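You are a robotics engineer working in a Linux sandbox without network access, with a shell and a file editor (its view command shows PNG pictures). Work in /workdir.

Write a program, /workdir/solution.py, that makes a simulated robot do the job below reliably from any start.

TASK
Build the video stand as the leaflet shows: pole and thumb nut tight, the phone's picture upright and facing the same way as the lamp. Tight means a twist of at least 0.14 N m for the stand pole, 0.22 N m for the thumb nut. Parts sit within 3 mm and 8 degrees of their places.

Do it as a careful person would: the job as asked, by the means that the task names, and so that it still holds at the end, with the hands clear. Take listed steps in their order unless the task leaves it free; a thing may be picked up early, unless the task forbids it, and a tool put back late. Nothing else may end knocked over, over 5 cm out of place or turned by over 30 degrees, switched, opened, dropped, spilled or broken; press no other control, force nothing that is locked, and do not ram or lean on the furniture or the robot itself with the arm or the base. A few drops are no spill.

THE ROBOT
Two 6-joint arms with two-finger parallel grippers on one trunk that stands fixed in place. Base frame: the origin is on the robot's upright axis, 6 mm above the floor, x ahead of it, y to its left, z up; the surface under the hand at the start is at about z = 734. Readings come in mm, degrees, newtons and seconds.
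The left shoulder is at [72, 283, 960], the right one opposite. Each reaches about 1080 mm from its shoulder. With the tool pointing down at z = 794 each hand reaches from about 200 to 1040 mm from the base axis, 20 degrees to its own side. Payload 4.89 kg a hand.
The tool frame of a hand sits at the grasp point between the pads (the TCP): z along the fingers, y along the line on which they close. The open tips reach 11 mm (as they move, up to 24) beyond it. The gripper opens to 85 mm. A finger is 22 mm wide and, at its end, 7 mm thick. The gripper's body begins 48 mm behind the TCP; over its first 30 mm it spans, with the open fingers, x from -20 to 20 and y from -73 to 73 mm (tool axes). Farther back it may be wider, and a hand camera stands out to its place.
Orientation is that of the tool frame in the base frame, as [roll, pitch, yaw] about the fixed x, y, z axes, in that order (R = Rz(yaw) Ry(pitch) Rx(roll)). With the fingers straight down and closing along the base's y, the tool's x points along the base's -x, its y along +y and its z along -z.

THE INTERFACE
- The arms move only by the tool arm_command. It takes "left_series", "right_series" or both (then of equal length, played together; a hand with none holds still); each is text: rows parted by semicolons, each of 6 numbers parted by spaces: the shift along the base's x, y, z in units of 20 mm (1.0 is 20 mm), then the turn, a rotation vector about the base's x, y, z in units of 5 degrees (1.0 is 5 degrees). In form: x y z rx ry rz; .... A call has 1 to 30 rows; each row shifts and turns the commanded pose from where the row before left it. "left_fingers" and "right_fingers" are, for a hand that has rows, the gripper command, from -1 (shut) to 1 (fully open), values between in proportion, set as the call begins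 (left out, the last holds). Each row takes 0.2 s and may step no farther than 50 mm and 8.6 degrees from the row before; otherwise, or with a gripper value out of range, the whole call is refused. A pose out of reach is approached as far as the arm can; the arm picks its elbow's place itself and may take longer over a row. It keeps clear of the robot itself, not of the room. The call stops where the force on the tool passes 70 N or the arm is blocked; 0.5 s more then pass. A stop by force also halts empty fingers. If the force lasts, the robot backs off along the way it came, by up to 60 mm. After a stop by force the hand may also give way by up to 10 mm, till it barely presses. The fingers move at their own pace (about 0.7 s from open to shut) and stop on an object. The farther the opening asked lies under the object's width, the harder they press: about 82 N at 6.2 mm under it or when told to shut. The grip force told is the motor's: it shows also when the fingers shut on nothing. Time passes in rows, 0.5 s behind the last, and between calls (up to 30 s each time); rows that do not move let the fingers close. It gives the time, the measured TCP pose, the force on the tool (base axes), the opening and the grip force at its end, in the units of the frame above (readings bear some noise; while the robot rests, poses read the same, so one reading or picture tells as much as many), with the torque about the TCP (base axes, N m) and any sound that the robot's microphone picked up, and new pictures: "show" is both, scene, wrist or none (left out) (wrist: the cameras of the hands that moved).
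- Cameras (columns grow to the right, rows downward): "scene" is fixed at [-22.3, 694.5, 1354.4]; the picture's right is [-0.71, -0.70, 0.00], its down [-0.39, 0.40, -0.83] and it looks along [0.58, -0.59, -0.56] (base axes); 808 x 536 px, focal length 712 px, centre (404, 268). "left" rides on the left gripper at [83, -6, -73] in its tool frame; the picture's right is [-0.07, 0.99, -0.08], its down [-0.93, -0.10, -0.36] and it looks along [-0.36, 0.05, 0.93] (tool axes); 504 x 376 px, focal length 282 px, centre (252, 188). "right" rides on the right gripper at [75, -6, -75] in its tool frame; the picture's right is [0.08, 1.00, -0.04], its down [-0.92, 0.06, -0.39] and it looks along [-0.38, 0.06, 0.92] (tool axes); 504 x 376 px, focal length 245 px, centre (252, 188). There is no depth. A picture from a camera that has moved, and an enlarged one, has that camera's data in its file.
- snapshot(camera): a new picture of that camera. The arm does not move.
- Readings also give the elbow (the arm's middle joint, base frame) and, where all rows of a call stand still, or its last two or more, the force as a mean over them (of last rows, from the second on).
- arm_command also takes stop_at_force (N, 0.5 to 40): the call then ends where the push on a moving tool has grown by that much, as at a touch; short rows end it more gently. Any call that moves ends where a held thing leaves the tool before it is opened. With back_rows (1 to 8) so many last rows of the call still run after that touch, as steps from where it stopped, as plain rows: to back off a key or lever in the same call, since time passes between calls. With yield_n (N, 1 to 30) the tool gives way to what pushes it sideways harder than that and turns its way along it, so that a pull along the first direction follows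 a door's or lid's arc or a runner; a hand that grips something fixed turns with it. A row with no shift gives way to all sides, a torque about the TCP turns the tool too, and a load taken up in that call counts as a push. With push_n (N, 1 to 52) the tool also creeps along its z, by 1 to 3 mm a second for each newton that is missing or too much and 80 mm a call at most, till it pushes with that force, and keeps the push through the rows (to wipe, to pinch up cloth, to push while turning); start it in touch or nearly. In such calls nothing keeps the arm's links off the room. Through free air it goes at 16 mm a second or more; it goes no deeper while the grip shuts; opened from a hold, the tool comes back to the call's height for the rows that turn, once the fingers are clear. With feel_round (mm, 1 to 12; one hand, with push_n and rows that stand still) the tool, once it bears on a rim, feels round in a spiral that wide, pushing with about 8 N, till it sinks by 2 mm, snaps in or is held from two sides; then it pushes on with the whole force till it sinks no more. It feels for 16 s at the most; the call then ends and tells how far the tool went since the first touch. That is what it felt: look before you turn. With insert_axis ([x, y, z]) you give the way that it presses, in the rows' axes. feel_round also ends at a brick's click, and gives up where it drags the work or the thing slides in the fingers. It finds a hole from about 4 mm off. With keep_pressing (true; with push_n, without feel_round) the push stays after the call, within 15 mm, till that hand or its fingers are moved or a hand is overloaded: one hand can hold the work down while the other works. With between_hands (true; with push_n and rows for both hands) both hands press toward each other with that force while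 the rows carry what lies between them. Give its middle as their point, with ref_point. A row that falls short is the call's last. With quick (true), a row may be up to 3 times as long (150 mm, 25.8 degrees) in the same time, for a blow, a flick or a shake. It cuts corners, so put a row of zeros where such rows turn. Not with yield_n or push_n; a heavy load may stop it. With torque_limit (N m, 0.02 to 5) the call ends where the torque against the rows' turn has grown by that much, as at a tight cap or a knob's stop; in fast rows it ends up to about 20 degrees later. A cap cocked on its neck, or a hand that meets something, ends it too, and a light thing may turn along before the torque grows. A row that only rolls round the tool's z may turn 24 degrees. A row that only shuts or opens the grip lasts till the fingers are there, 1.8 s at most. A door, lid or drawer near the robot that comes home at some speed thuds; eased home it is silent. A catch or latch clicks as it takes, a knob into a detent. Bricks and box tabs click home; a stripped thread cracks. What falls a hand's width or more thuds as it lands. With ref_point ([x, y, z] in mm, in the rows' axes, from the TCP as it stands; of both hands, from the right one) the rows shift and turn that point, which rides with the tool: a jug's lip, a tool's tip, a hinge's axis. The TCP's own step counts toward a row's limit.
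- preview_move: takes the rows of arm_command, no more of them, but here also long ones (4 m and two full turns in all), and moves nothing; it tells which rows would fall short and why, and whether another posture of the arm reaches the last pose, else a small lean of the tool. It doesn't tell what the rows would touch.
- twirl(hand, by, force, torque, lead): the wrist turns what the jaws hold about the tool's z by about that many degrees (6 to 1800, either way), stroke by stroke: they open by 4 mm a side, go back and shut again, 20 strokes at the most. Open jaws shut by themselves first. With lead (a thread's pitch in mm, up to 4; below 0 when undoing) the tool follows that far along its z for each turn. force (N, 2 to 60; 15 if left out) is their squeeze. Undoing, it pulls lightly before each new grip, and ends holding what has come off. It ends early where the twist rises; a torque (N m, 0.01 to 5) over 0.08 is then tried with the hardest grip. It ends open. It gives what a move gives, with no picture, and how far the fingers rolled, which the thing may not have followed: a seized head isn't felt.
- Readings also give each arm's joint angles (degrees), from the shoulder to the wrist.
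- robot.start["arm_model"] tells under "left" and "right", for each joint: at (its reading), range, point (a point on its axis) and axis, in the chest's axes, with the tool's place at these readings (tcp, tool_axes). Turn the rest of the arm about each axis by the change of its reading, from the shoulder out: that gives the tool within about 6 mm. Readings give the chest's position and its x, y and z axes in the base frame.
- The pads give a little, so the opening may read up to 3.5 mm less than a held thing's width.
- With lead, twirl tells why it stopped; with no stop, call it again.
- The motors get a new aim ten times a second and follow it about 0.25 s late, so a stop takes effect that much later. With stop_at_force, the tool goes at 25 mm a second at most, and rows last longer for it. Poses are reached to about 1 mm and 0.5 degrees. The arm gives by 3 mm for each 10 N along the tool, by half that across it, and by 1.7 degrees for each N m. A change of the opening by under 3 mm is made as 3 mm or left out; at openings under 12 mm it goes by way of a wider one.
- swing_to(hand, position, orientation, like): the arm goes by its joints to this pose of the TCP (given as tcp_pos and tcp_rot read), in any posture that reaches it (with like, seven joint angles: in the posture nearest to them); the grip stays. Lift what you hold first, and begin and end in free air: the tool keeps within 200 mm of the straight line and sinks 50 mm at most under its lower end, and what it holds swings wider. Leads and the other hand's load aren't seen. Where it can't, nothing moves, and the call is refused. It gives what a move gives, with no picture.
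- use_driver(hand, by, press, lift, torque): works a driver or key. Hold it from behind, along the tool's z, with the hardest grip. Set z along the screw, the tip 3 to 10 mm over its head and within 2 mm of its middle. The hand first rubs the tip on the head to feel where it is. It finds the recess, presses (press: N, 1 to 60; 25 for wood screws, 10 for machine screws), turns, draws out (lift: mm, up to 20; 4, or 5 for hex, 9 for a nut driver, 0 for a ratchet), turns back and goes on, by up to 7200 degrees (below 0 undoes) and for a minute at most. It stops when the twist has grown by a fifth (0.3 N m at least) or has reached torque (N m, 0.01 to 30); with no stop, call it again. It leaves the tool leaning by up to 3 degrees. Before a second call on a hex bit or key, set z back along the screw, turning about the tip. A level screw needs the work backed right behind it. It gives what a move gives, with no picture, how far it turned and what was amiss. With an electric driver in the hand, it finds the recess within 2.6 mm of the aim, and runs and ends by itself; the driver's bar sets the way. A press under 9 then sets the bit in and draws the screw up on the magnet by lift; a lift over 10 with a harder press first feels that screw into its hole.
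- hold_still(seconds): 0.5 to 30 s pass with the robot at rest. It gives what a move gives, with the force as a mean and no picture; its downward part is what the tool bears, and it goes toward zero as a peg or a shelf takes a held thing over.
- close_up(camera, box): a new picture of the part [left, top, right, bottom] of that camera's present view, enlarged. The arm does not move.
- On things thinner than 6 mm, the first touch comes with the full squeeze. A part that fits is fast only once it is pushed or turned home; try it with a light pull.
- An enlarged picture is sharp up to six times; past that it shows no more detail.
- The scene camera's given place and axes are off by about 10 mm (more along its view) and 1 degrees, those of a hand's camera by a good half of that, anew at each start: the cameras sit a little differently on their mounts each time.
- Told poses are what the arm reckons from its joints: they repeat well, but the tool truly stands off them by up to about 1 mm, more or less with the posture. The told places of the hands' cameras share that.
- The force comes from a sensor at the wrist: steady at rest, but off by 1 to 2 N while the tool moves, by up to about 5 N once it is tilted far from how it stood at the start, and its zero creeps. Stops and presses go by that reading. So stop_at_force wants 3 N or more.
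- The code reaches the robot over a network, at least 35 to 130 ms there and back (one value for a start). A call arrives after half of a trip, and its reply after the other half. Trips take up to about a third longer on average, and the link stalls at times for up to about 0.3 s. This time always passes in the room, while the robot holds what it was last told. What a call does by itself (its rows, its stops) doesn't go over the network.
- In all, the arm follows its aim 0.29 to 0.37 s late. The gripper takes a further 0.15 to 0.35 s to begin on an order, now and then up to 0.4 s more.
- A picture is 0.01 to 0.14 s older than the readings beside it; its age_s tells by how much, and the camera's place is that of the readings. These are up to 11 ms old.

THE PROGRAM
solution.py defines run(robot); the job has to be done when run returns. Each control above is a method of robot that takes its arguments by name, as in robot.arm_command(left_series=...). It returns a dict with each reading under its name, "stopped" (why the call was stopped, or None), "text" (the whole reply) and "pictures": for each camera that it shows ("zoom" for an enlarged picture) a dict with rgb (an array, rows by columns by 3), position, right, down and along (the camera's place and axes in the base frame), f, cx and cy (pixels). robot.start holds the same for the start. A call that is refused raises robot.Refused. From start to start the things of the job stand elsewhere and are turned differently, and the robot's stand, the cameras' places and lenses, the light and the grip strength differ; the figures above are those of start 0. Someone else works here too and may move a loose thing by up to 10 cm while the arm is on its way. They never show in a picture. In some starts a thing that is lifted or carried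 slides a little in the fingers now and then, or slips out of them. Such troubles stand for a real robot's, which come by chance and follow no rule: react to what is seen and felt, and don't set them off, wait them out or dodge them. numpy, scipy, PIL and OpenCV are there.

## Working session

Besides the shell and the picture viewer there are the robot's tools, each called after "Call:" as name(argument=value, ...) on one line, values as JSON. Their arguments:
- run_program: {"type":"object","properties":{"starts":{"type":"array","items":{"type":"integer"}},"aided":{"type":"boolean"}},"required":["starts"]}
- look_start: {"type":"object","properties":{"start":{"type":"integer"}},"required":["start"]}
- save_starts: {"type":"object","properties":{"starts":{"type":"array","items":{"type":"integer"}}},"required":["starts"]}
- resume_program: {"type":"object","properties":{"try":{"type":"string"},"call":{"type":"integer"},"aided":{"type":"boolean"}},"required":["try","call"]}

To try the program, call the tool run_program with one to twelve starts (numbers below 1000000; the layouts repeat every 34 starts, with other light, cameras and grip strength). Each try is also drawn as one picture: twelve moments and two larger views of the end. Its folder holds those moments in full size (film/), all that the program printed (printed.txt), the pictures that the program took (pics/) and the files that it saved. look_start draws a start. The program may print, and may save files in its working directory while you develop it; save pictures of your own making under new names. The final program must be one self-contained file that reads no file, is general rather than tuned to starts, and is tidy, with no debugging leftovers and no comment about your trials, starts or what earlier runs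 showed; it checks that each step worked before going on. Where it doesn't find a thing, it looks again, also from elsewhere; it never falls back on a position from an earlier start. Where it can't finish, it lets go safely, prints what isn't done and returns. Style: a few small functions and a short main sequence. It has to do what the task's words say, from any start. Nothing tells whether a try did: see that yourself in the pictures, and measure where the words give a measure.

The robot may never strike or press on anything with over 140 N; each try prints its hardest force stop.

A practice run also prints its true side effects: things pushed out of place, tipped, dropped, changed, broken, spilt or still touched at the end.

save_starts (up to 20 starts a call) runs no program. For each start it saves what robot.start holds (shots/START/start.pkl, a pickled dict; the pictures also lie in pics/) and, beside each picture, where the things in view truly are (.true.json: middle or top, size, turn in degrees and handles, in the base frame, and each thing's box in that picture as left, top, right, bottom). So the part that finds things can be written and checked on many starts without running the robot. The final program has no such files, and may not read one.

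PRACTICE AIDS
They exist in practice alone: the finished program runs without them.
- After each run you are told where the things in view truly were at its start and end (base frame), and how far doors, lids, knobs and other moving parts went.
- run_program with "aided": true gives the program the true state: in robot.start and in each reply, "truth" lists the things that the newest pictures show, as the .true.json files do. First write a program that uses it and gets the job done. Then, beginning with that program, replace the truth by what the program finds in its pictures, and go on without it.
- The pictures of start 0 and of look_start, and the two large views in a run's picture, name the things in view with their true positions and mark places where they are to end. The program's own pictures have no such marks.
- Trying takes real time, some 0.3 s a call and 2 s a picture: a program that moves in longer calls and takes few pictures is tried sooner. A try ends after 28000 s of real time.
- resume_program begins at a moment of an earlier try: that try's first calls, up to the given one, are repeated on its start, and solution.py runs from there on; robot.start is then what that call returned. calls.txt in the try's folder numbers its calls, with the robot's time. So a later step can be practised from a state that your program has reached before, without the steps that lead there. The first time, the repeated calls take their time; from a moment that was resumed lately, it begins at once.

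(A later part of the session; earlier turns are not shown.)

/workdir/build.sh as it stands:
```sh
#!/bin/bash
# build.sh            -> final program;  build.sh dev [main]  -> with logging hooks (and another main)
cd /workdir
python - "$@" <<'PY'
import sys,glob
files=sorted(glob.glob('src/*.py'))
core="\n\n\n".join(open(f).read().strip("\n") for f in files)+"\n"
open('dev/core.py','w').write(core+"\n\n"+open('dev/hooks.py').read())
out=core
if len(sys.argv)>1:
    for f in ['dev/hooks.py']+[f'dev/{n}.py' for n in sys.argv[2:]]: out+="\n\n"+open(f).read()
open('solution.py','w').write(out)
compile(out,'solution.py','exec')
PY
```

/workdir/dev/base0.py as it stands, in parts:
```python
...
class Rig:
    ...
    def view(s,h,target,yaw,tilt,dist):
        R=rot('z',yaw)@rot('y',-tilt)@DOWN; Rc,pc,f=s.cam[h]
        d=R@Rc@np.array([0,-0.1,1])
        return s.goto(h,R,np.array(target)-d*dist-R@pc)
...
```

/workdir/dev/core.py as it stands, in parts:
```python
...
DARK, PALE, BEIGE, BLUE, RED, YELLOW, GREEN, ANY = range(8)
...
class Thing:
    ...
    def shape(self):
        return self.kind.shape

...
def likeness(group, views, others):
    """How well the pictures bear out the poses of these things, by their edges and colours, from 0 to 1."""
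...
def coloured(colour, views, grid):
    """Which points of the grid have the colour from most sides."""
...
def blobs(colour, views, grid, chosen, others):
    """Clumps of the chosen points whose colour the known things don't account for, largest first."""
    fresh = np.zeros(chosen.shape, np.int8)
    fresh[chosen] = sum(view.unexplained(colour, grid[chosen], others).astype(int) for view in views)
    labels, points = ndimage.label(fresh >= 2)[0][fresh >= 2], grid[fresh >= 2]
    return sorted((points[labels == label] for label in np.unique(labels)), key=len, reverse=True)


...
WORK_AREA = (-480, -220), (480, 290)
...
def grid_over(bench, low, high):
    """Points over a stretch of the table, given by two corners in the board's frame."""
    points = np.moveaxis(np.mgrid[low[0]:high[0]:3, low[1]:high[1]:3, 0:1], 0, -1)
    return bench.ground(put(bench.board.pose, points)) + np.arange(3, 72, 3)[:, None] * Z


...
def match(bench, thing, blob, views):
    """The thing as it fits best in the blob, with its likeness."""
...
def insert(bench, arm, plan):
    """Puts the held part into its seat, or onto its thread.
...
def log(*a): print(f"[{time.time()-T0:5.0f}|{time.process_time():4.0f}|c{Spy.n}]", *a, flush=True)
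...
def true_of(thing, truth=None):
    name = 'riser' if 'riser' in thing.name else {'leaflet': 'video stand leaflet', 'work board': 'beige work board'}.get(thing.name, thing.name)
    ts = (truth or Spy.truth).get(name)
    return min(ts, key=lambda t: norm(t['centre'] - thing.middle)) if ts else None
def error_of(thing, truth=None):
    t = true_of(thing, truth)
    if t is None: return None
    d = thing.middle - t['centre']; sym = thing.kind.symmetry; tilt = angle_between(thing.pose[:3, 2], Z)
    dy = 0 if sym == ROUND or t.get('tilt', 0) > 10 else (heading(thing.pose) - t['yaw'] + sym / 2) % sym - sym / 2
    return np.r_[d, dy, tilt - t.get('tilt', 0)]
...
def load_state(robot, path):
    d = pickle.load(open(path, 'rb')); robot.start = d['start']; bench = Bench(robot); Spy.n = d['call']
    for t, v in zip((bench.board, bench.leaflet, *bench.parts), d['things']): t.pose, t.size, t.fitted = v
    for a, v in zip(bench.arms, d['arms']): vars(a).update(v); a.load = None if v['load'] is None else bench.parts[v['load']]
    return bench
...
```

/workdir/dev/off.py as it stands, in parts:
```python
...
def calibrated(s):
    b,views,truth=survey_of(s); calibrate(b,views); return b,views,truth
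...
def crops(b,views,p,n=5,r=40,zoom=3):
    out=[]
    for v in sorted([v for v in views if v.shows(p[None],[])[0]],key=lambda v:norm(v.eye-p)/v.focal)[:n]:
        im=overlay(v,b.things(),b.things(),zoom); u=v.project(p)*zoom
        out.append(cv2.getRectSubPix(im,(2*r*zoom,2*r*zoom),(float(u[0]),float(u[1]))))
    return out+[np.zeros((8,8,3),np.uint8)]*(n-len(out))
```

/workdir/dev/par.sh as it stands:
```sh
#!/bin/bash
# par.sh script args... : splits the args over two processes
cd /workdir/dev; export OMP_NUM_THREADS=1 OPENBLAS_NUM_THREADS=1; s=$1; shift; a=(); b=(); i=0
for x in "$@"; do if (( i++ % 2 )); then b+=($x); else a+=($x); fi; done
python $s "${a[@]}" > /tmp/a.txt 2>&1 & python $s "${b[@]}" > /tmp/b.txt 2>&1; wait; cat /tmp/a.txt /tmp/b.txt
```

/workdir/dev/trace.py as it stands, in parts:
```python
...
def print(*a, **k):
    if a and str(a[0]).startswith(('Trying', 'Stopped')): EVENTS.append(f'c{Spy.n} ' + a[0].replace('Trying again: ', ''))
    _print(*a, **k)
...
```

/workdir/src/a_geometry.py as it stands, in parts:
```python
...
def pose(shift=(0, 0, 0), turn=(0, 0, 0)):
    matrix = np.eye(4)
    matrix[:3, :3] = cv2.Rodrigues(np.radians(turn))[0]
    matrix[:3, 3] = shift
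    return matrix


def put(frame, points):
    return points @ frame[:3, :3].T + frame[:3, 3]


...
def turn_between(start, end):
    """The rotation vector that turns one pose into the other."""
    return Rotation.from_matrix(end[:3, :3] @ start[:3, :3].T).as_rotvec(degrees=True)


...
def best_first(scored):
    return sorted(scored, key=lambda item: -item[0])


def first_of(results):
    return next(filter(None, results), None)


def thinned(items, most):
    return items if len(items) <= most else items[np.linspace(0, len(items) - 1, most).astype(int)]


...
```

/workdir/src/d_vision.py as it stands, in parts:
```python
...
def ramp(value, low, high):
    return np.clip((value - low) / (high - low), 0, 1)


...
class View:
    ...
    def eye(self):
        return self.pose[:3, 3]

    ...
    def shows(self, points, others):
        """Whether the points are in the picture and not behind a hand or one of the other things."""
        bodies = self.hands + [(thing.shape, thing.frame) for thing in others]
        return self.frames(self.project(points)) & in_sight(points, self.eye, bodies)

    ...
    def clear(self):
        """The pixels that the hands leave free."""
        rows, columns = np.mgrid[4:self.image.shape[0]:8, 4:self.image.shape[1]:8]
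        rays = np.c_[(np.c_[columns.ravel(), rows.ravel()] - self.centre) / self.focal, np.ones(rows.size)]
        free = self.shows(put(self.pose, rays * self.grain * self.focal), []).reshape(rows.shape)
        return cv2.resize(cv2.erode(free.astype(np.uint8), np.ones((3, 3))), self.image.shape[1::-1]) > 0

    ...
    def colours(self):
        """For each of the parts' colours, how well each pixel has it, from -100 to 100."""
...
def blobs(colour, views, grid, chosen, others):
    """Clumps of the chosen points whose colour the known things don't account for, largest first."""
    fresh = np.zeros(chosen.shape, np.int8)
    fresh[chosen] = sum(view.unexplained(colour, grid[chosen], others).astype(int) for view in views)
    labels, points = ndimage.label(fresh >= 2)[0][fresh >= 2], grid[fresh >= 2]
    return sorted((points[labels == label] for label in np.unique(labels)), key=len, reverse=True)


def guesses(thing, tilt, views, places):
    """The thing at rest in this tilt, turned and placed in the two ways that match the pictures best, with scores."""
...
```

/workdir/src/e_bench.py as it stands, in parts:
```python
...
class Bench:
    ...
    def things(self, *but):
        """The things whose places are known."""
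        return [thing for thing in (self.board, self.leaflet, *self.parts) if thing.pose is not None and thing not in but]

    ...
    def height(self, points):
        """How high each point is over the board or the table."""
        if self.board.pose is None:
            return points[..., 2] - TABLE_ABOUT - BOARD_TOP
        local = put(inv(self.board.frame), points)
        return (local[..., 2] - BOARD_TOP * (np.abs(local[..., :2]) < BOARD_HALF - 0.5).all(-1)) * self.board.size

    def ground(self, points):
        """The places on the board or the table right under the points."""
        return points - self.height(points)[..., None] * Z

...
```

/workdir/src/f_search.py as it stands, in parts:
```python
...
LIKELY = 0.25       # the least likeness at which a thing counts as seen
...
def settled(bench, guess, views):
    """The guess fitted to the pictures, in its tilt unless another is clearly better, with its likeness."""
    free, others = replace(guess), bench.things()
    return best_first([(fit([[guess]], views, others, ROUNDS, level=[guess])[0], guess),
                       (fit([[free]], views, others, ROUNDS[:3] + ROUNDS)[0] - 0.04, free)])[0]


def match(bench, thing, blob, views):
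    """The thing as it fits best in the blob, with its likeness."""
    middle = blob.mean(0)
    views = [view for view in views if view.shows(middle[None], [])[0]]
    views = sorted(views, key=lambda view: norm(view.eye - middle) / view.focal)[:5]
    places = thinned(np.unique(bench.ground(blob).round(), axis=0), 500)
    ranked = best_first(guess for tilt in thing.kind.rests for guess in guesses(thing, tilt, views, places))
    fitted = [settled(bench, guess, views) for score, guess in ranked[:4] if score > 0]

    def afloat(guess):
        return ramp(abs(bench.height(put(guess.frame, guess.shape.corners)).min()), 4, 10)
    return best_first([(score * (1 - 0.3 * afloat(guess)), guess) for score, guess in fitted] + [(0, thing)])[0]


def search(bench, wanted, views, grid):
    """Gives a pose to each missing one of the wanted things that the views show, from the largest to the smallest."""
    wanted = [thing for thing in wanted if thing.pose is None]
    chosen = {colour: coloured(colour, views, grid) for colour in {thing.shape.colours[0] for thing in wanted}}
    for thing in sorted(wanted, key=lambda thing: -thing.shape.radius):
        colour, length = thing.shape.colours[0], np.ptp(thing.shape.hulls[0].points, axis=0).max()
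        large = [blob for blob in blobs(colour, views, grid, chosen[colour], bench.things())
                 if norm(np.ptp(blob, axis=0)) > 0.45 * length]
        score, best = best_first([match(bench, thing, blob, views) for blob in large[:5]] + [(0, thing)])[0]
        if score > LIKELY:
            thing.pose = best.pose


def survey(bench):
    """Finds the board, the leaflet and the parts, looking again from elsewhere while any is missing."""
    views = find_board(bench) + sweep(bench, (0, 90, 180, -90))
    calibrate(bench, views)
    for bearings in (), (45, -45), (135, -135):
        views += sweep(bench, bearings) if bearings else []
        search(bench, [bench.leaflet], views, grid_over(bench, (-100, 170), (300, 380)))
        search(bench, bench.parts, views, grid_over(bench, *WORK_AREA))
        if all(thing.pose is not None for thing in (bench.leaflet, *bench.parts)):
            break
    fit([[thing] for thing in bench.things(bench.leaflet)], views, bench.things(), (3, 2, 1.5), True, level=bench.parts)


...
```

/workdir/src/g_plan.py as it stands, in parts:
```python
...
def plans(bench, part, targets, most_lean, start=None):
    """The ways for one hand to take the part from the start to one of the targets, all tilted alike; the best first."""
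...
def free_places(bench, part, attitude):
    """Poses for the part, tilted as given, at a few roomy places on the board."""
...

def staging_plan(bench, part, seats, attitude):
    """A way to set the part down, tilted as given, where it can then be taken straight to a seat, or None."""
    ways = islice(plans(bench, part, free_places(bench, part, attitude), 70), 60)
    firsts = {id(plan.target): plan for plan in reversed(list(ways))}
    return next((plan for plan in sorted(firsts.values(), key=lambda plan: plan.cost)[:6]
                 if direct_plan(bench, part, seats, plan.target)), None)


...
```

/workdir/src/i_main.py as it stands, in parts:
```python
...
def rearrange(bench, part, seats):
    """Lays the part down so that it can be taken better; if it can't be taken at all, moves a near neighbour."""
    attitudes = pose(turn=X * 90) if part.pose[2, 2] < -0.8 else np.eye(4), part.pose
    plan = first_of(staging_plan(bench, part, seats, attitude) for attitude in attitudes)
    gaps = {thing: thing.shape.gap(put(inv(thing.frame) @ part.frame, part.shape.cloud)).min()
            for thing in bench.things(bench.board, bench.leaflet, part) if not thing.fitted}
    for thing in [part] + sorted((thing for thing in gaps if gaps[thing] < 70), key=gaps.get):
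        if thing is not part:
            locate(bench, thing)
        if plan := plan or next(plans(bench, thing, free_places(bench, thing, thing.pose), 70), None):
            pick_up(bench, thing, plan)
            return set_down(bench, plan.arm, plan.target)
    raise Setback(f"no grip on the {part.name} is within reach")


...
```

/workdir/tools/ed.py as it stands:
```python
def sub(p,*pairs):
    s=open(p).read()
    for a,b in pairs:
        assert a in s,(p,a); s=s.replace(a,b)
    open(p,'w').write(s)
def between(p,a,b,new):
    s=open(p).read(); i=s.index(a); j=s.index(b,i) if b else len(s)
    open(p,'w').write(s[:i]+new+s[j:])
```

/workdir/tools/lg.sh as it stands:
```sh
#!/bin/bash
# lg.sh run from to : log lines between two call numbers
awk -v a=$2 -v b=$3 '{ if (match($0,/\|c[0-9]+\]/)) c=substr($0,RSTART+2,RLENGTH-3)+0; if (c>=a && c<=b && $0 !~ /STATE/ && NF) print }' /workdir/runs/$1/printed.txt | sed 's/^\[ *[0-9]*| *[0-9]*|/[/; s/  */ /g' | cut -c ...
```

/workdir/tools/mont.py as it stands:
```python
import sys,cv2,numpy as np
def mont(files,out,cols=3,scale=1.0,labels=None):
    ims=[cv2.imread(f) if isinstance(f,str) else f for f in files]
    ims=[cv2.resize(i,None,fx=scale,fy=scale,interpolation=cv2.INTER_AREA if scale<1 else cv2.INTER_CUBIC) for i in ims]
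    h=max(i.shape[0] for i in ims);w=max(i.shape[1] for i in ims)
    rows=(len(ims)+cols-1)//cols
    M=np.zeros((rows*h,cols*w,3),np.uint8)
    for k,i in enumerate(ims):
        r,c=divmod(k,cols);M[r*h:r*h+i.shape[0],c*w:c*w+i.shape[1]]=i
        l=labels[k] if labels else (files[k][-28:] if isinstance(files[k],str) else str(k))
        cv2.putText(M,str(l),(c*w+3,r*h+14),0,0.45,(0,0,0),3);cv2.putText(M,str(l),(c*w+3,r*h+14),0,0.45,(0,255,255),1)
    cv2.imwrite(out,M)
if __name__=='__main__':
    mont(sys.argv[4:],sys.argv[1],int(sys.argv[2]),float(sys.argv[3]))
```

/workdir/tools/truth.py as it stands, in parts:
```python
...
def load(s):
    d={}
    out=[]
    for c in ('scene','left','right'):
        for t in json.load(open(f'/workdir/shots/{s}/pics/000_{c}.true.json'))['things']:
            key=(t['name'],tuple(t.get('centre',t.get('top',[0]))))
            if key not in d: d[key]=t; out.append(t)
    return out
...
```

```bash
cd /workdir && for s in 0 2 4 8 9; do echo $s; grep -E "LOST|surveyed" runs/023_start$s/printed.txt | sed 's/^\[ *[0-9]*| *[0-9]*|/[/' | head -4; done; grep -A3 "===== microphone$" runs/023_start4/printed.txt | cut -c1-150; top -bn1 | head -12 | tail -6
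```

```text
0
[c63] surveyed; missing [] k 0.978
[c692]    sight microphone 2 views LOST
2
[c62] surveyed; missing [] k 0.964
4
[c89] surveyed; missing [] k 0.980
[c574]    sight microphone 2 views LOST
[c850]    sight demo phone 2 views LOST
8
[c63] surveyed; missing [] k 1.000
[c420]    sight microphone's riser 2 views LOST
9
[c83] surveyed; missing [] k 0.962
[c119]    sight stand pole 2 views LOST
[c258]    sight stand foot 2 views LOST
[c309]    sight stand pole 2 views LOST
[ 1679| 216|c568] ===== microphone
[ 1679| 216|c568] STATE microphone
[ 1685| 217|c574]    sight microphone 2 views LOST
[ 1685| 217|c574] sweep [ 30 130 -70]
  PID USER      PR  NI    VIRT    RES    SHR S  %CPU  %MEM     TIME+ COMMAND
 5745 agent     20   0  458188 155292  48816 R 100.0   3.8   4:27.66 python3.13
 5744 agent     20   0  473120 170344  48904 R  97.8   4.2   4:19.30 python3.13
    1 root      10 -10   66188  14000  10020 S   0.0   0.3   1:22.20 process_a+
    2 root      20   0       0      0      0 S   0.0   0.0   0:00.00 kthreadd
    3 root      20   0       0      0      0 S   0.0   0.0   0:00.00 pool_work+
```

```bash
cd /workdir && pkill -f mc.py; cat /tmp/a.txt /tmp/b.txt; cat > dev/t8.py <<'E'
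from off import *
s=int(sys.argv[1]); b,views,truth=calibrated(s)
st=load_state(NS(),f'/workdir/dev/rec/state{s}.pkl')
for t,u in zip([b.leaflet]+b.parts,[st.leaflet]+st.parts): t.pose=u.pose
m=b.parts[9]; print('was',m.middle,'true',true_of(m,truth)['centre'],'pole',b.parts[1].middle, likeness([m],views,b.things())); m.pose=None
g=grid_over(b,*WORK_AREA); ch=coloured(DARK,views,g)
bl=blobs(DARK,views,g,ch,b.things())
for x in bl[:9]:
    r=match(b,m,x,views); print(len(x),x.mean(0),np.ptp(x,axis=0),'%.2f'%r[0])
cv2.imwrite(f'/workdir/view/a{s}.png',np.hstack(crops(b,views,np.array(true_of(m,truth)['centre']),r=50,zoom=2)))
E
dev/par.sh t8.py 0 4; python -c "
import cv2,numpy as np
cv2.imwrite('/workdir/view/a.png',np.vstack([cv2.imread(f'/workdir/view/a{s}.png') for s in (0,4)]))"
```

```text
22 21 amber diffuser (90, 0) [371. 137.] foot 384 FAIL r0.5 0/0(phone) DOWN !the right noway DOWN r0.6 0/0(creen) DOWN !nogrip !nogrip !nogrip !nogrip !nogrip !nogrip !nogrip !nogrip !nogrip !nogrip FAIL t
48 1 amber diffuser (90, 0) [-27. -33.] foot 88 FAIL !nogrip !nogrip !nogrip !nogrip !nogrip !nogrip !nogrip !nogrip !nogrip !nogrip !nogrip !nogrip FAIL the amber diffuser could not be fitted 12s
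50 21 windscreen (180, 0) [ 36. 180.] foot 136  l0.3 0/0 DOWN NOWATCH l7.2 45/47 DOWN NOWATCH r9.9 47/45 !the right noway r10.3 47/45 !the right noway l9.7 33/60 DOWN l1.2 0/0 42s
54 3 thumb nut (180, 0) [246. 170.] foot 282 FAIL r0.6 0/0 DOWN r0.1 0/0 DOWN r0.1 0/0 DOWN r0.2 0/0 DOWN r0.2 0/0 DOWN r0.2 0/0 DOWN r0.2 0/0 DOWN r0.2 0/0 DOWN r0.3 0/0 DOWN r0.3 0/0 DOWN l0.2 0/0 D
9 8 amber diffuser (90, 0) [156. -62.] foot 129 FAIL !nogrip !nogrip !nogrip !nogrip !nogrip !nogrip !nogrip !nogrip !nogrip !nogrip !nogrip !nogrip FAIL the amber diffuser could not be fitted 23s
17 16 microphone's riser (180, 0) [ 44. -37.] foot 84 FAIL l5.0 30/30 DOWN l0.1 0/0 DOWN l0.0 0/0 DOWN l0.0 0/0 DOWN l0.0 0/0 DOWN l0.0 0/0 DOWN l0.0 0/0 DOWN l0.0 0/0 DOWN l0.0 0/0 DOWN l0.0 0/0 DOWN l0.0 0/0
19 10 microphone holder (180, 0) [86. 87.] foot 111 FAIL r1.9 0/0 DOWN r0.7 0/0 DOWN r0.8 0/0 DOWN l0.0 0/0 DOWN l0.0 0/0 DOWN l0.0 0/0 DOWN l0.0 0/0 DOWN l0.0 0/0 DOWN l0.0 0/0 DOWN l0.0 0/0 DOWN l0.0 0/0 D
was [337.3  -4.5 752.6] true [504.0, -278.0, 766.0] pole [293.7 112.7 747.9] 0.3950957669788921
7609 [282.5  68.2 775.7] [ 66.3 177.5  66.2] 0.25
4145 [ 314.8 -159.7  772.4] [ 55.  134.2  66.1] 0.00
924 [353.9  -6.4 800.3] [54.9 72.1 44.7] 0.45
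873 [ 333.6 -244.8  783.3] [33.9 70.  66. ] 0.18
543 [289.2 -92.2 781.2] [33.4 29.7 63. ] 0.00
426 [ 505.7 -275.1  760. ] [19.1 21.6 60. ] 0.66
409 [284.8 -50.6 788.1] [28.  33.9 51. ] 0.00
369 [325.1 102.4 758.7] [17.8 53.  66. ] 0.00
331 [ 446.7 -159.2  771.8] [29.7 51.8 57. ] 0.28
Traceback (most recent call last):
  File "/workdir/dev/t8.py", line 10, in <module>
    cv2.imwrite(f'/workdir/view/a{s}.png',np.hstack(crops(b,views,np.array(true_of(m,truth)['centre']),r=50,zoom=2)))
                                                                           ~~~~~~~^^^^^^^^^
  File "/workdir/dev/core.py", line 1624, in true_of
    return min(ts, key=lambda t: norm(t['centre'] - thing.middle)) if ts else None
           ~~~^^^^^^^^^^^^^^^^^^^^^^^^^^^^^^^^^^^^^^^^^^^^^^^^^^^^
  File "/workdir/dev/core.py", line 1624, in <lambda>
    return min(ts, key=lambda t: norm(t['centre'] - thing.middle)) if ts else None
                                                    ^^^^^^^^^^^^
  File "/workdir/dev/core.py", line 318, in middle
    return put(self.frame, self.shape.middle)
               ^^^^^^^^^^
  File "/workdir/dev/core.py", line 314, in frame
    return self.pose * (self.size, self.size, self.size, 1)
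           ~~~~~~~~~~^~~~~~~~~~~~~~~~~~~~~~~~~~~~~~~~~~~~~~
TypeError: can't multiply sequence by non-int of type 'NoneType'
was [616.7 308.2 752.1] true [626.0, -189.0, 793.0] pole [410.6 353.7 773. ] 0.27445518810404373
5478 [304.7  13.6 785. ] [ 69.9 220.6  66.2] 0.00
3014 [ 349.7 -156.2  793.1] [ 55.3 102.2  66.1] 0.00
1376 [220.9 333.2 805.1] [ 55.3 148.9  45.1] 0.14
1213 [595.7 333.3 769.6] [ 52.2 129.2  57.1] 0.26
1057 [ 624.1 -138.5  796.5] [ 24.4 113.7  66.1] 0.00
540 [ 624.4 -188.4  778.1] [29.5 26.3 59.8] 0.51
321 [474.4 316.8 773.9] [43.6 75.1 45. ] 0.20
267 [ 373.5 -270.2  808.3] [28.3 53.9 33. ] 0.00
90 [273.5  92.2 816.2] [16.1 50.3  6. ] 0.00
Traceback (most recent call last):
  File "/workdir/dev/t8.py", line 10, in <module>
    cv2.imwrite(f'/workdir/view/a{s}.png',np.hstack(crops(b,views,np.array(true_of(m,truth)['centre']),r=50,zoom=2)))
                                                                           ~~~~~~~^^^^^^^^^
  File "/workdir/dev/core.py", line 1624, in true_of
    return min(ts, key=lambda t: norm(t['centre'] - thing.middle)) if ts else None
           ~~~^^^^^^^^^^^^^^^^^^^^^^^^^^^^^^^^^^^^^^^^^^^^^^^^^^^^
  File "/workdir/dev/core.py", line 1624, in <lambda>
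    return min(ts, key=lambda t: norm(t['centre'] - thing.middle)) if ts else None
                                                    ^^^^^^^^^^^^
  File "/workdir/dev/core.py", line 318, in middle
    return put(self.frame, self.shape.middle)
               ^^^^^^^^^^
  File "/workdir/dev/core.py", line 314, in frame
    return self.pose * (self.size, self.size, self.size, 1)
           ~~~~~~~~~~^~~~~~~~~~~~~~~~~~~~~~~~~~~~~~~~~~~~~~
TypeError: can't multiply sequence by non-int of type 'NoneType'[ WARN:0@0.027] global loadsave.cpp:275 findDecoder imread_('/workdir/view/a0.png'): can't open/read file: check file path/integrity
[ WARN:0@0.027] global loadsave.cpp:275 findDecoder imread_('/workdir/view/a4.png'): can't open/read file: check file path/integrity
Traceback (most recent call last):
  File "<string>", line 3, in <module>
    cv2.imwrite('/workdir/view/a.png',np.vstack([cv2.imread(f'/workdir/view/a{s}.png') for s in (0,4)]))
    ~~~~~~~~~~~^^^^^^^^^^^^^^^^^^^^^^^^^^^^^^^^^^^^^^^^^^^^^^^^^^^^^^^^^^^^^^^^^^^^^^^^^^^^^^^^^^^^^^^^^
cv2.error: OpenCV(4.12.0) :-1: error: (-5:Bad argument) in function 'imwrite'
> Overload resolution failed:
>  - img data type = object is not supported
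>  - Expected Ptr<cv::UMat> for argument 'img'
```

View /workdir/view/a.png

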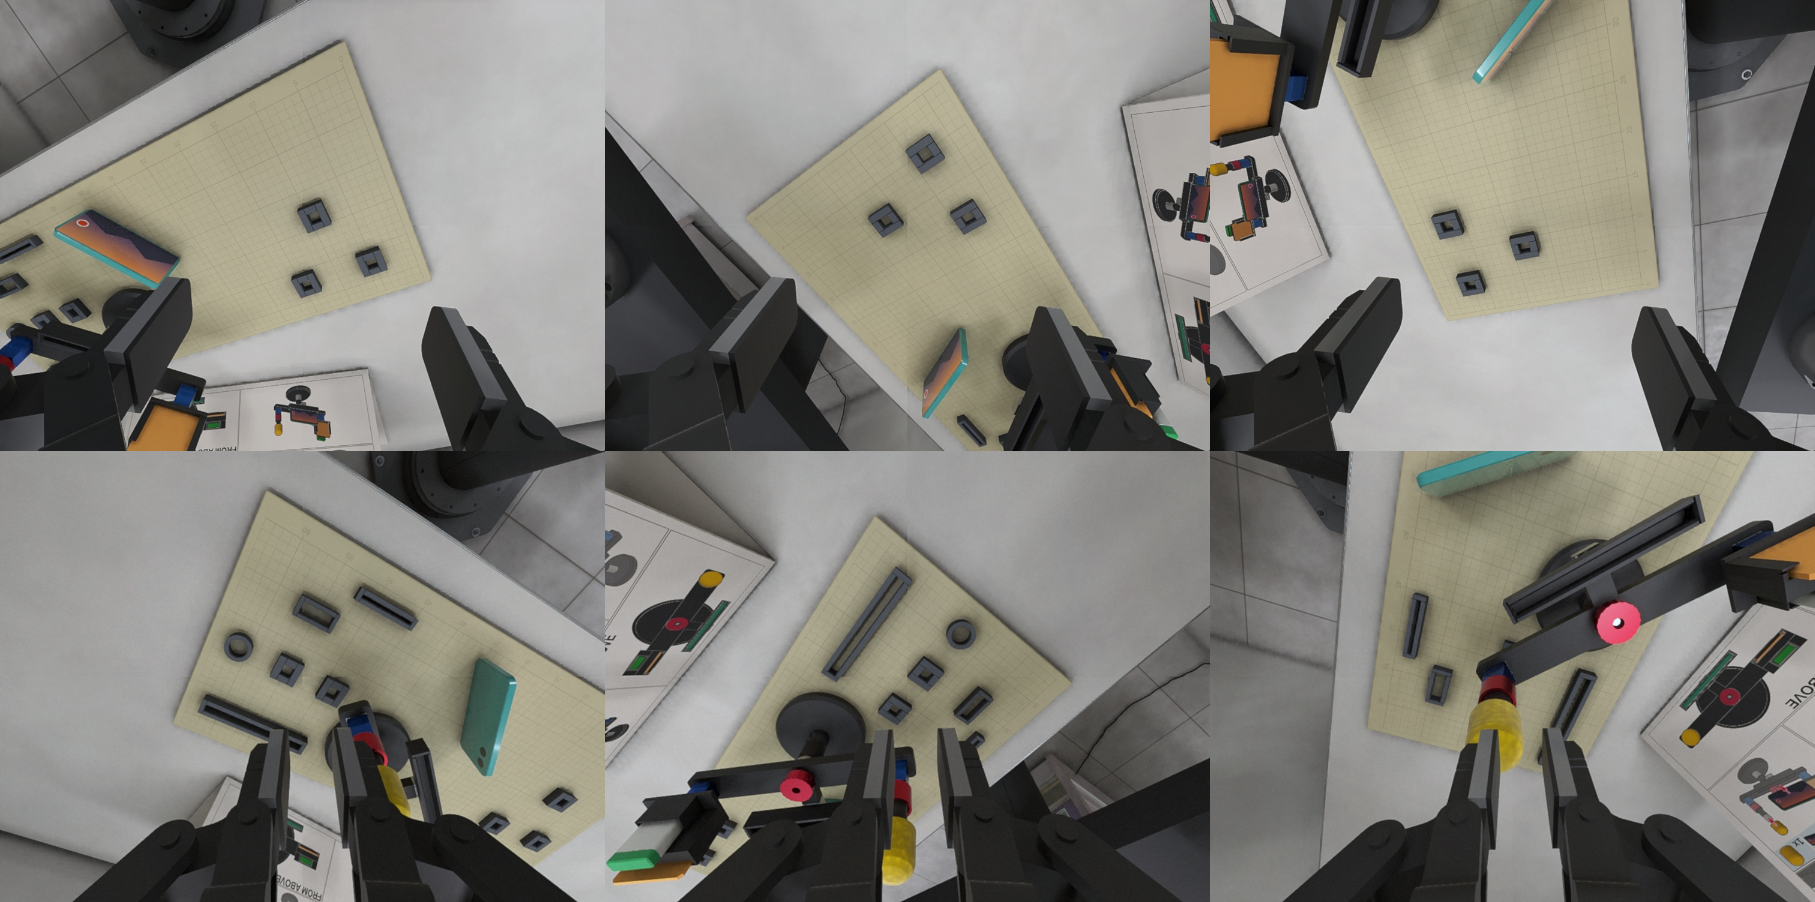

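```bash
cd /workdir && python - <<'E'
import sys; sys.path.insert(0,'tools')
from ed import *
sub('src/i_main.py',('''    attitudes = pose(turn=X * 90) if part.pose[2, 2] < -0.8 else np.eye(4), part.pose
    plan = first_of(staging_plan(bench, part, seats, attitude) for attitude in attitudes)
''','''    if part.pose[2, 2] < -0.8:
        plan = first_of(moving_plan(bench, part, pose(turn=axis * 90)) for axis in (X, -X, Y, -Y))
    else:
        plan = first_of(staging_plan(bench, part, seats, attitude) for attitude in (np.eye(4), part.pose))
'''),('plan or next(plans(bench, thing, free_places(bench, thing, thing.pose), 70), None):','plan or moving_plan(bench, thing, thing.pose):'))
sub('src/g_plan.py',('''def staging_plan(''','''def moving_plan(bench, part, attitude):
    """A way to set the part down at a roomy place, tilted as given and turned otherwise than it is, or None."""
    targets = [place for place in free_places(bench, part, attitude) if norm(turn_between(part.pose, place)) > 60]
    return next(plans(bench, part, targets, 70), None)


def staging_plan('''))
sub('src/d_vision.py',('''don't account for, largest first."""''','''don't account for."""'''),
('return sorted((points[labels == label] for label in np.unique(labels)), key=len, reverse=True)','return [points[labels == label] for label in np.unique(labels)]'))
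between('src/f_search.py','def search(','def survey(','''def search(bench, wanted, views, grid, least=LIKELY):
    """Gives a pose to each missing one of the wanted things that the views show, from the largest to the smallest."""
    wanted = [thing for thing in wanted if thing.pose is None]
    chosen = {colour: coloured(colour, views, grid) for colour in {thing.shape.colours[0] for thing in wanted}}
    for thing in sorted(wanted, key=lambda thing: -thing.shape.radius):
        colour, length = thing.shape.colours[0], extent(thing.shape.hulls[0].points)
        clumps = [blob for blob in blobs(colour, views, grid, chosen[colour], bench.things()) if extent(blob) > 0.35 * length]
        clumps.sort(key=lambda blob: abs(np.log(extent(blob) / length)) - np.log(len(blob)) / 4)
        score, best = best_first([match(bench, thing, blob, views) for blob in clumps[:7]] + [(0, thing)])[0]
        if score > least:
            thing.pose = best.pose


''')
sub('src/a_geometry.py',('def thinned(','''def extent(points):
    return norm(np.ptp(points, axis=0))


def thinned('''))
E
./build.sh dev trace; cat > dev/t3.py <<'E'
from off import *
_m=core.match; REC=[]
def m(bb,thing,blob,views):
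    r=_m(bb,thing,blob,views)
    REC.append((thing.name,round(r[0],2),r[0]>0 and norm(error_of(r[1],truth)[:3])<(30 if thing is b.leaflet else 6)))
    return r
core.match=m
for s in [int(a) for a in sys.argv[1:]]:
    b,views,truth=calibrated(s); t0=time.time(); REC.clear()
    search(b,[b.leaflet],views,grid_over(b,(-100,170),(300,380)))
    search(b,b.parts,views,grid_over(b,*WORK_AREA))
    print(s,len(views),'%.0fs'%(time.time()-t0),end=' ')
    for t in [b.leaflet]+b.parts:
        R=[r for r in REC if r[0]==t.name]; good=[(r[1],i) for i,r in enumerate(R) if r[2]]; bad=max([r[1] for r in R if not r[2]]+[0])
        g=max(good) if good else (0,-1)
        if g[0]<.45 or g[1]>2 or bad>.33: print('%s %.2f#%d/%.2f'%(t.name[-6:],*g,bad),end='; ')
    print(flush=True)
E
time timeout 570 dev/par.sh t3.py 0 4 8 9 1 2
```

```text
0 10 114s d pole 0.00#-1/0.18; cradle 0.63#3/0.50; holder 0.58#0/0.38; o lamp 0.43#2/0.22; ophone 0.66#0/0.44; 
8 10 113s eaflet 0.41#0/0.00; d pole 0.47#3/0.18;  riser 0.35#0/0.00;  phone 0.44#0/0.00; 
1 10 98s d pole 0.58#6/0.21;  riser 0.43#0/0.00; holder 0.64#0/0.40; o lamp 0.46#6/0.33; 
4 10 107s eaflet 0.44#0/0.00; holder 0.58#0/0.35;  phone 0.43#0/0.00; 
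9 9 96s d pole 0.58#4/0.19; 
2 10 98s eaflet 0.43#0/0.00; d pole 0.00#-1/0.20; holder 0.55#1/0.43; o lamp 0.43#3/0.12; 
real	5m30.394s
user	9m23.631s
sys	0m1.920s
```

```bash
cd /workdir && python - <<'E'
import sys; sys.path.insert(0,'tools')
from ed import *
between('src/f_search.py','def match(','def survey(','''def rough_match(bench, thing, blob, views):
    """The quick score of the thing in the blob, with the best guesses at its pose and the views that show it."""
    middle = blob.mean(0)
    views = [view for view in views if view.shows(middle[None], [])[0]]
    views = sorted(views, key=lambda view: norm(view.eye - middle) / view.focal)[:5]
    places = thinned(np.unique(bench.ground(blob).round(), axis=0), 500)
    ranked = best_first(guess for tilt in thing.kind.rests for guess in guesses(thing, tilt, views, places))
    return ranked[0][0] / (len(views) + 1), [guess for score, guess in ranked[:4] if score > 0], views


def match(bench, guess, views):
    """The guess fitted to the views, with its likeness; that is less if it floats or is sunk in."""
    score, thing = settled(bench, guess, views)
    return score * (1 - 0.3 * ramp(abs(bench.height(put(thing.frame, thing.shape.corners)).min()), 4, 10)), thing


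def search(bench, wanted, views, grid):
    """Gives a pose to each missing one of the wanted things that the views show, from the largest to the smallest."""
    wanted = [thing for thing in wanted if thing.pose is None]
    chosen = {colour: coloured(colour, views, grid) for colour in {thing.shape.colours[0] for thing in wanted}}
    for thing in sorted(wanted, key=lambda thing: -thing.shape.radius):
        colour, length = thing.shape.colours[0], extent(thing.shape.hulls[0].points)
        large = [blob for blob in blobs(colour, views, grid, chosen[colour], bench.things()) if extent(blob) > 0.35 * length]
        rough = best_first(rough_match(bench, thing, blob, views) for blob in large[:12])
        found = [match(bench, guess, near) for _, guessed, near in rough[:3] for guess in guessed]
        thing.pose = best_first(found + [(LIKELY, thing)])[0][1].pose


''')
sub('src/d_vision.py',('''don't account for."""''','''don't account for, largest first."""'''),
('return [points[labels == label] for label in np.unique(labels)]','return sorted((points[labels == label] for label in np.unique(labels)), key=len, reverse=True)'))
sub('dev/t3.py',('def m(bb,thing,blob,views):','def m(bb,thing,views):'),('_m(bb,thing,blob,views)','_m(bb,thing,views)'),('(r[1],i) for','(r[1],i//4) for'),('g[1]>2','g[1]>0'))
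E
./build.sh dev trace; time timeout 570 dev/par.sh t3.py 0 4 8 9 1 2
```

```text
0 10 125s eaflet 0.00#-1/0.45; d pole 0.50#0/0.36; cradle 0.63#0/0.50; holder 0.58#0/0.38; o lamp 0.43#0/0.22; ophone 0.66#0/0.44; screen 0.58#0/0.42; 
8 10 127s eaflet 0.00#-1/0.41;  riser 0.56#0/0.36;  riser 0.35#0/0.25; holder 0.63#0/0.39; screen 0.56#0/0.35;  phone 0.44#0/0.00; 
1 10 110s eaflet 0.00#-1/0.46; d pole 0.58#0/0.47;  riser 0.56#0/0.36;  riser 0.43#0/0.28; holder 0.64#0/0.40; 
4 10 117s eaflet 0.00#-1/0.44; d pole 0.53#0/0.42; holder 0.58#0/0.35; screen 0.59#0/0.44;  phone 0.43#0/0.00; 
9 9 106s eaflet 0.00#-1/0.46; d pole 0.58#0/0.40;  riser 0.50#1/0.26; holder 0.54#0/0.37; screen 0.73#0/0.50; 
2 10 102s eaflet 0.00#-1/0.43; d pole 0.52#0/0.39; holder 0.55#0/0.43; o lamp 0.43#0/0.19; screen 0.59#0/0.38; 
real	6m10.323s
user	11m12.362s
sys	0m1.697s
```

```bash
cd /workdir && tools/lg.sh 023_start8 384 490 170 | grep -v lambda; grep -B3 "not fast" runs/023_start[08]/printed.txt | grep sits | cut -c1-250; ls runs/023_start8/pics | grep -E "^4[12].*png" | tr '\n' ' '
```

```text
[c384] fit sits thumb nut 0.71 moved [ 0.3 -0.2 0. ] [0.8 0. 2.4] stand pole 0.55 moved [ 0. -0.3 0. ] [-0. 0. -0.]
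The thumb nut is in its place.
[c384] ===== lamp's riser
[c390] sight lamp's riser 2 views [-0.5 -0.2 0.6 -0.1 0. ]
[c391] grasp lamp's riser left cost 1.0 w 20.0 lean 0/0 err [-0.5 -0.2 0.6 -0.1 0. ]
[c394] fit grasp lamp's riser 0.70 moved [ 0.1 -0.3 0.2] [-0. -0. 0.3]
[c398] held d [-0.1 0. 0. ] F [0.2, 0.3, 1.0] M [-0.04, 0.02, 0.0] open 19.9 54.5
[c405] fit measure lamp's riser 0.56 moved [ 0.4 -0. 0.3] [ 0.1 -0.3 0. ] cross bar 0.55 moved [ 1. 1.2 -1.1] [-0. -0. 0.1]
[c410] lowered 1.0 d [ 0. -0.2 1. ] F [0.3, 0.1, 1.1] M [0.02, 0.05, 0.0] open 19.9 55.1
[c414] fit sits lamp's riser 0.60 moved [ 0.4 0.1 -0.7] [ 0. -0.2 -0.3] cross bar 0.65 moved [0.1 0.1 0.1] [-0. -0. 0.1]
The lamp's riser is in its place.
[c414] ===== microphone's riser
[c420] sight microphone's riser 2 views LOST
[c420] sweep [ 30 130 -70]
[c465] sight microphone's riser 2 views [ 0.3 0.2 0.3 0. -0. ]
[c466] grasp microphone's riser left cost 2.6 w 20.0 lean 0/0 err [ 0.3 0.2 0.3 0. -0. ]
[c469] fit grasp microphone's riser 0.53 moved [ 0.4 0.1 -0.1] [ 0. -0. -0.1]
[c475] held d [0.6 0.3 0.4] F [0.3, 0.5, 0.6] M [-0.08, 0.05, 0.0] open 19.9 54.6
[c476] set_down microphone's riser [358. 42.1 753.9] tilt 90
[c482] fit measure microphone's riser 0.61 moved [ 0.1 0.1 -0.5] [ 0.3 -0.5 -0.6]
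[c487] lowered 0.4 d [-0.4 -0.3 0.3] F [0.5, 0.2, 0.9] M [-0.04, 0.05, 0.0] open 19.9 55.1
runs/023_start0/printed.txt-[ 1509| 215|c464]    fit sits microphone's riser 0.59 moved [-0.6 -0.4 -0.3] [-0.5  0.7  1.5] cross bar 0.56 moved [ 0.8 -0.1 -2.2] [-0.  -0.   0.8]
runs/023_start8/printed.txt-[ 2161| 238|c762]    fit sits demo phone 0.50 moved [-2.7 -0.1 -0.2] [-0.3  2.6 -0.2] phone cradle 0.49 moved [-0.1 -0.1 -0. ] [-0.  -0.  -0.3]
411_scene.png 416_zoom.png 419_zoom.png 423_zoom.png 426_zoom.png 
```

```bash
cd /workdir && tools/lg.sh 023_start8 487 530 170 | grep -v lambda | head -9; python -c "
import cv2,numpy as np
R='runs/023_start8/'
a=np.hstack([cv2.imread(R+f'pics/{n}_zoom.png') for n in (416,419)]); b=cv2.imread(R+'ov_0762_sits.jpg'); c=cv2.imread('runs/023_start0/ov_0464_sits.jpg')
cv2.imwrite('view/a.png',np.vstack([cv2.resize(a,b.shape[1::-1]),b,c]))"; cd dev; python -c "
from off import *
b=load_state(NS(),'/workdir/runs/023_start8/state_microphones_riser.pkl'); print(b.parts[5].pose, b.parts[5].middle)"
```

```text
[c487] lowered 0.4 d [-0.4 -0.3 0.3] F [0.5, 0.2, 0.9] M [-0.04, 0.05, 0.0] open 19.9 55.1
[c495] sight microphone's riser 2 views [-0.1 0. 0.5 0. 0.1]
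[c496] grasp microphone's riser left cost 8.7 w 20.0 lean 45/45 err [-0.1 0. 0.5 0. 0.1]
[c499] fit grasp microphone's riser 0.61 moved [-0.1 -0.5 -0.1] [ 0. -0. -0.1]
[c502] held d [ 0. -0.2 0.6] F [1.0, 3.1, 6.7] M [-0.5, 0.31, 0.08] open 19.9 55.0
[c509] fit measure microphone's riser 0.59 moved [0.8 0.2 0.5] [-0.2 0.4 -1. ] cross bar 0.48 moved [-1. 0.4 0.9] [ 0. 0. -0.2]
[c511] lowered 0.0 d [ 0.3 -0.3 0.1] F [3.4, 1.1, 2.8] M [-0.17, 0.49, -0.07] open 19.9 54.6
[c515] fit sits microphone's riser 0.56 moved [-0.2 0. -0. ] [0.2 0.1 0.6] cross bar 0.44 moved [ 0. -0.2 0.1] [ 0. 0. -0.]
The microphone's riser is in its place.
[[  0.8  -0.6  -0.  383.3]
 [  0.6   0.8  -0.  149.1]
 [  0.    0.    1.  744.8]
 [  0.    0.    0.    1. ]] [383.3 149.1 764.5]
```

View /workdir/view/a.png

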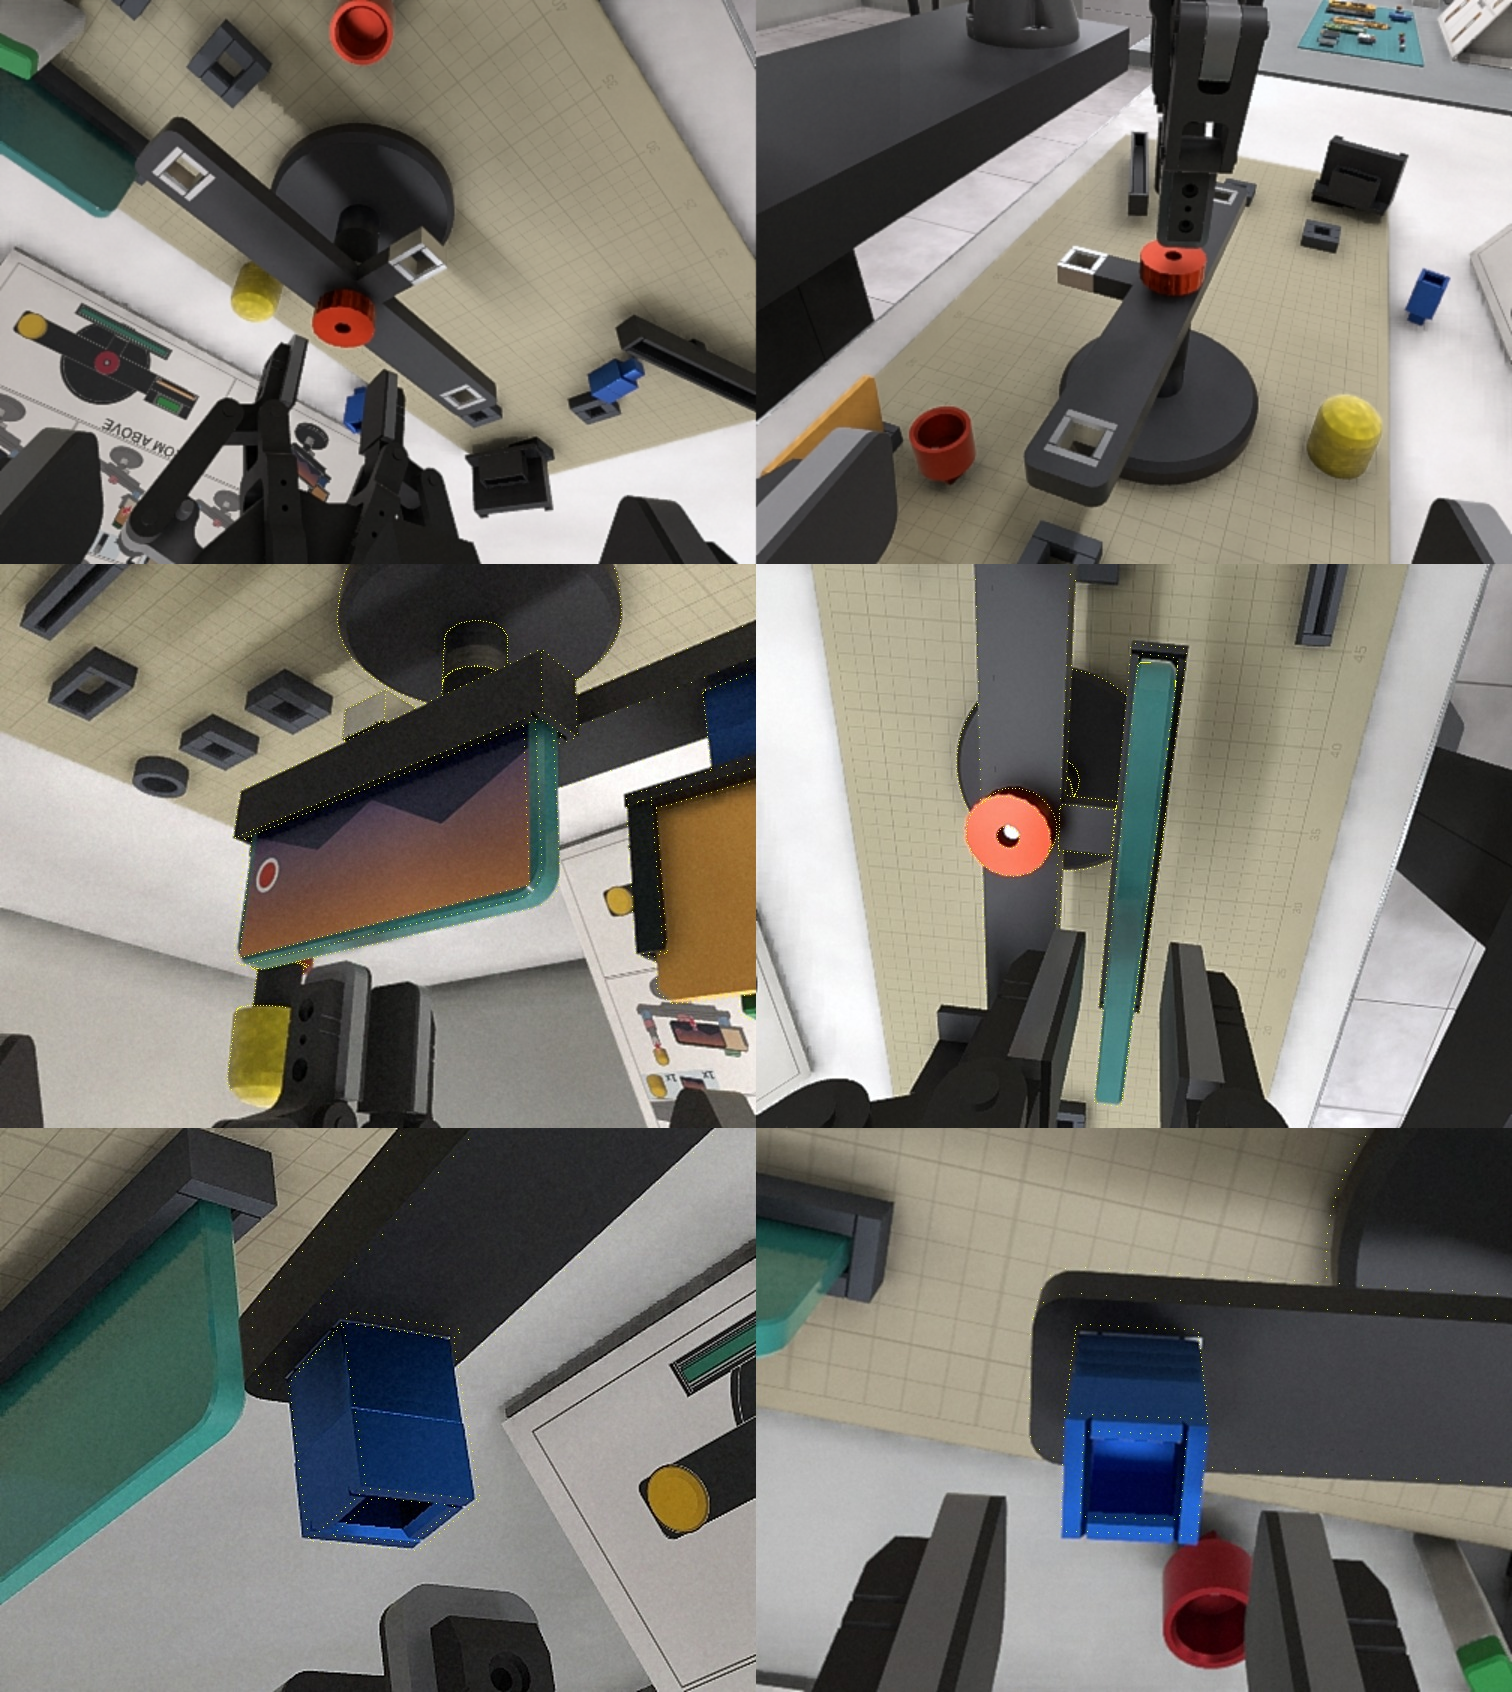

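```bash
cd /workdir/dev; python -c "
from off import *
R='/workdir/runs/023_start8/'
for f in ('fit_0394_grasp.pkl','fit_0469_grasp.pkl'):
    d=pickle.load(open(R+f,'rb')); print([(n,p[:3,3],p[:3,2]) for n,p,s in d['things']])
print([(n,p[:3,3]) for n,p,s in d['others'] if 'cradle' in n])
fs=sorted(glob.glob(R+'pics/4[2-6]?_zoom.png')); print([f[-12:-9] for f in fs])
ims=[cv2.resize(cv2.imread(f),(378,282)) for f in fs[:12]]
cv2.imwrite('../view/a.png',np.vstack([np.hstack(ims[i:i+4]) for i in (0,4,8)]))
"
```

```text
[("lamp's riser", array([598.6,  80.4, 733. ]), array([-0.,  0.,  1.]))]
[("microphone's riser", array([373.8, 151.3, 754.2]), array([1. , 0.3, 0. ]))]
[('phone cradle', array([334.4, 159.7, 744.7]))]
['423', '426', '430', '433', '437', '447', '448', '457', '458', '461', '464', '468', '469']
```

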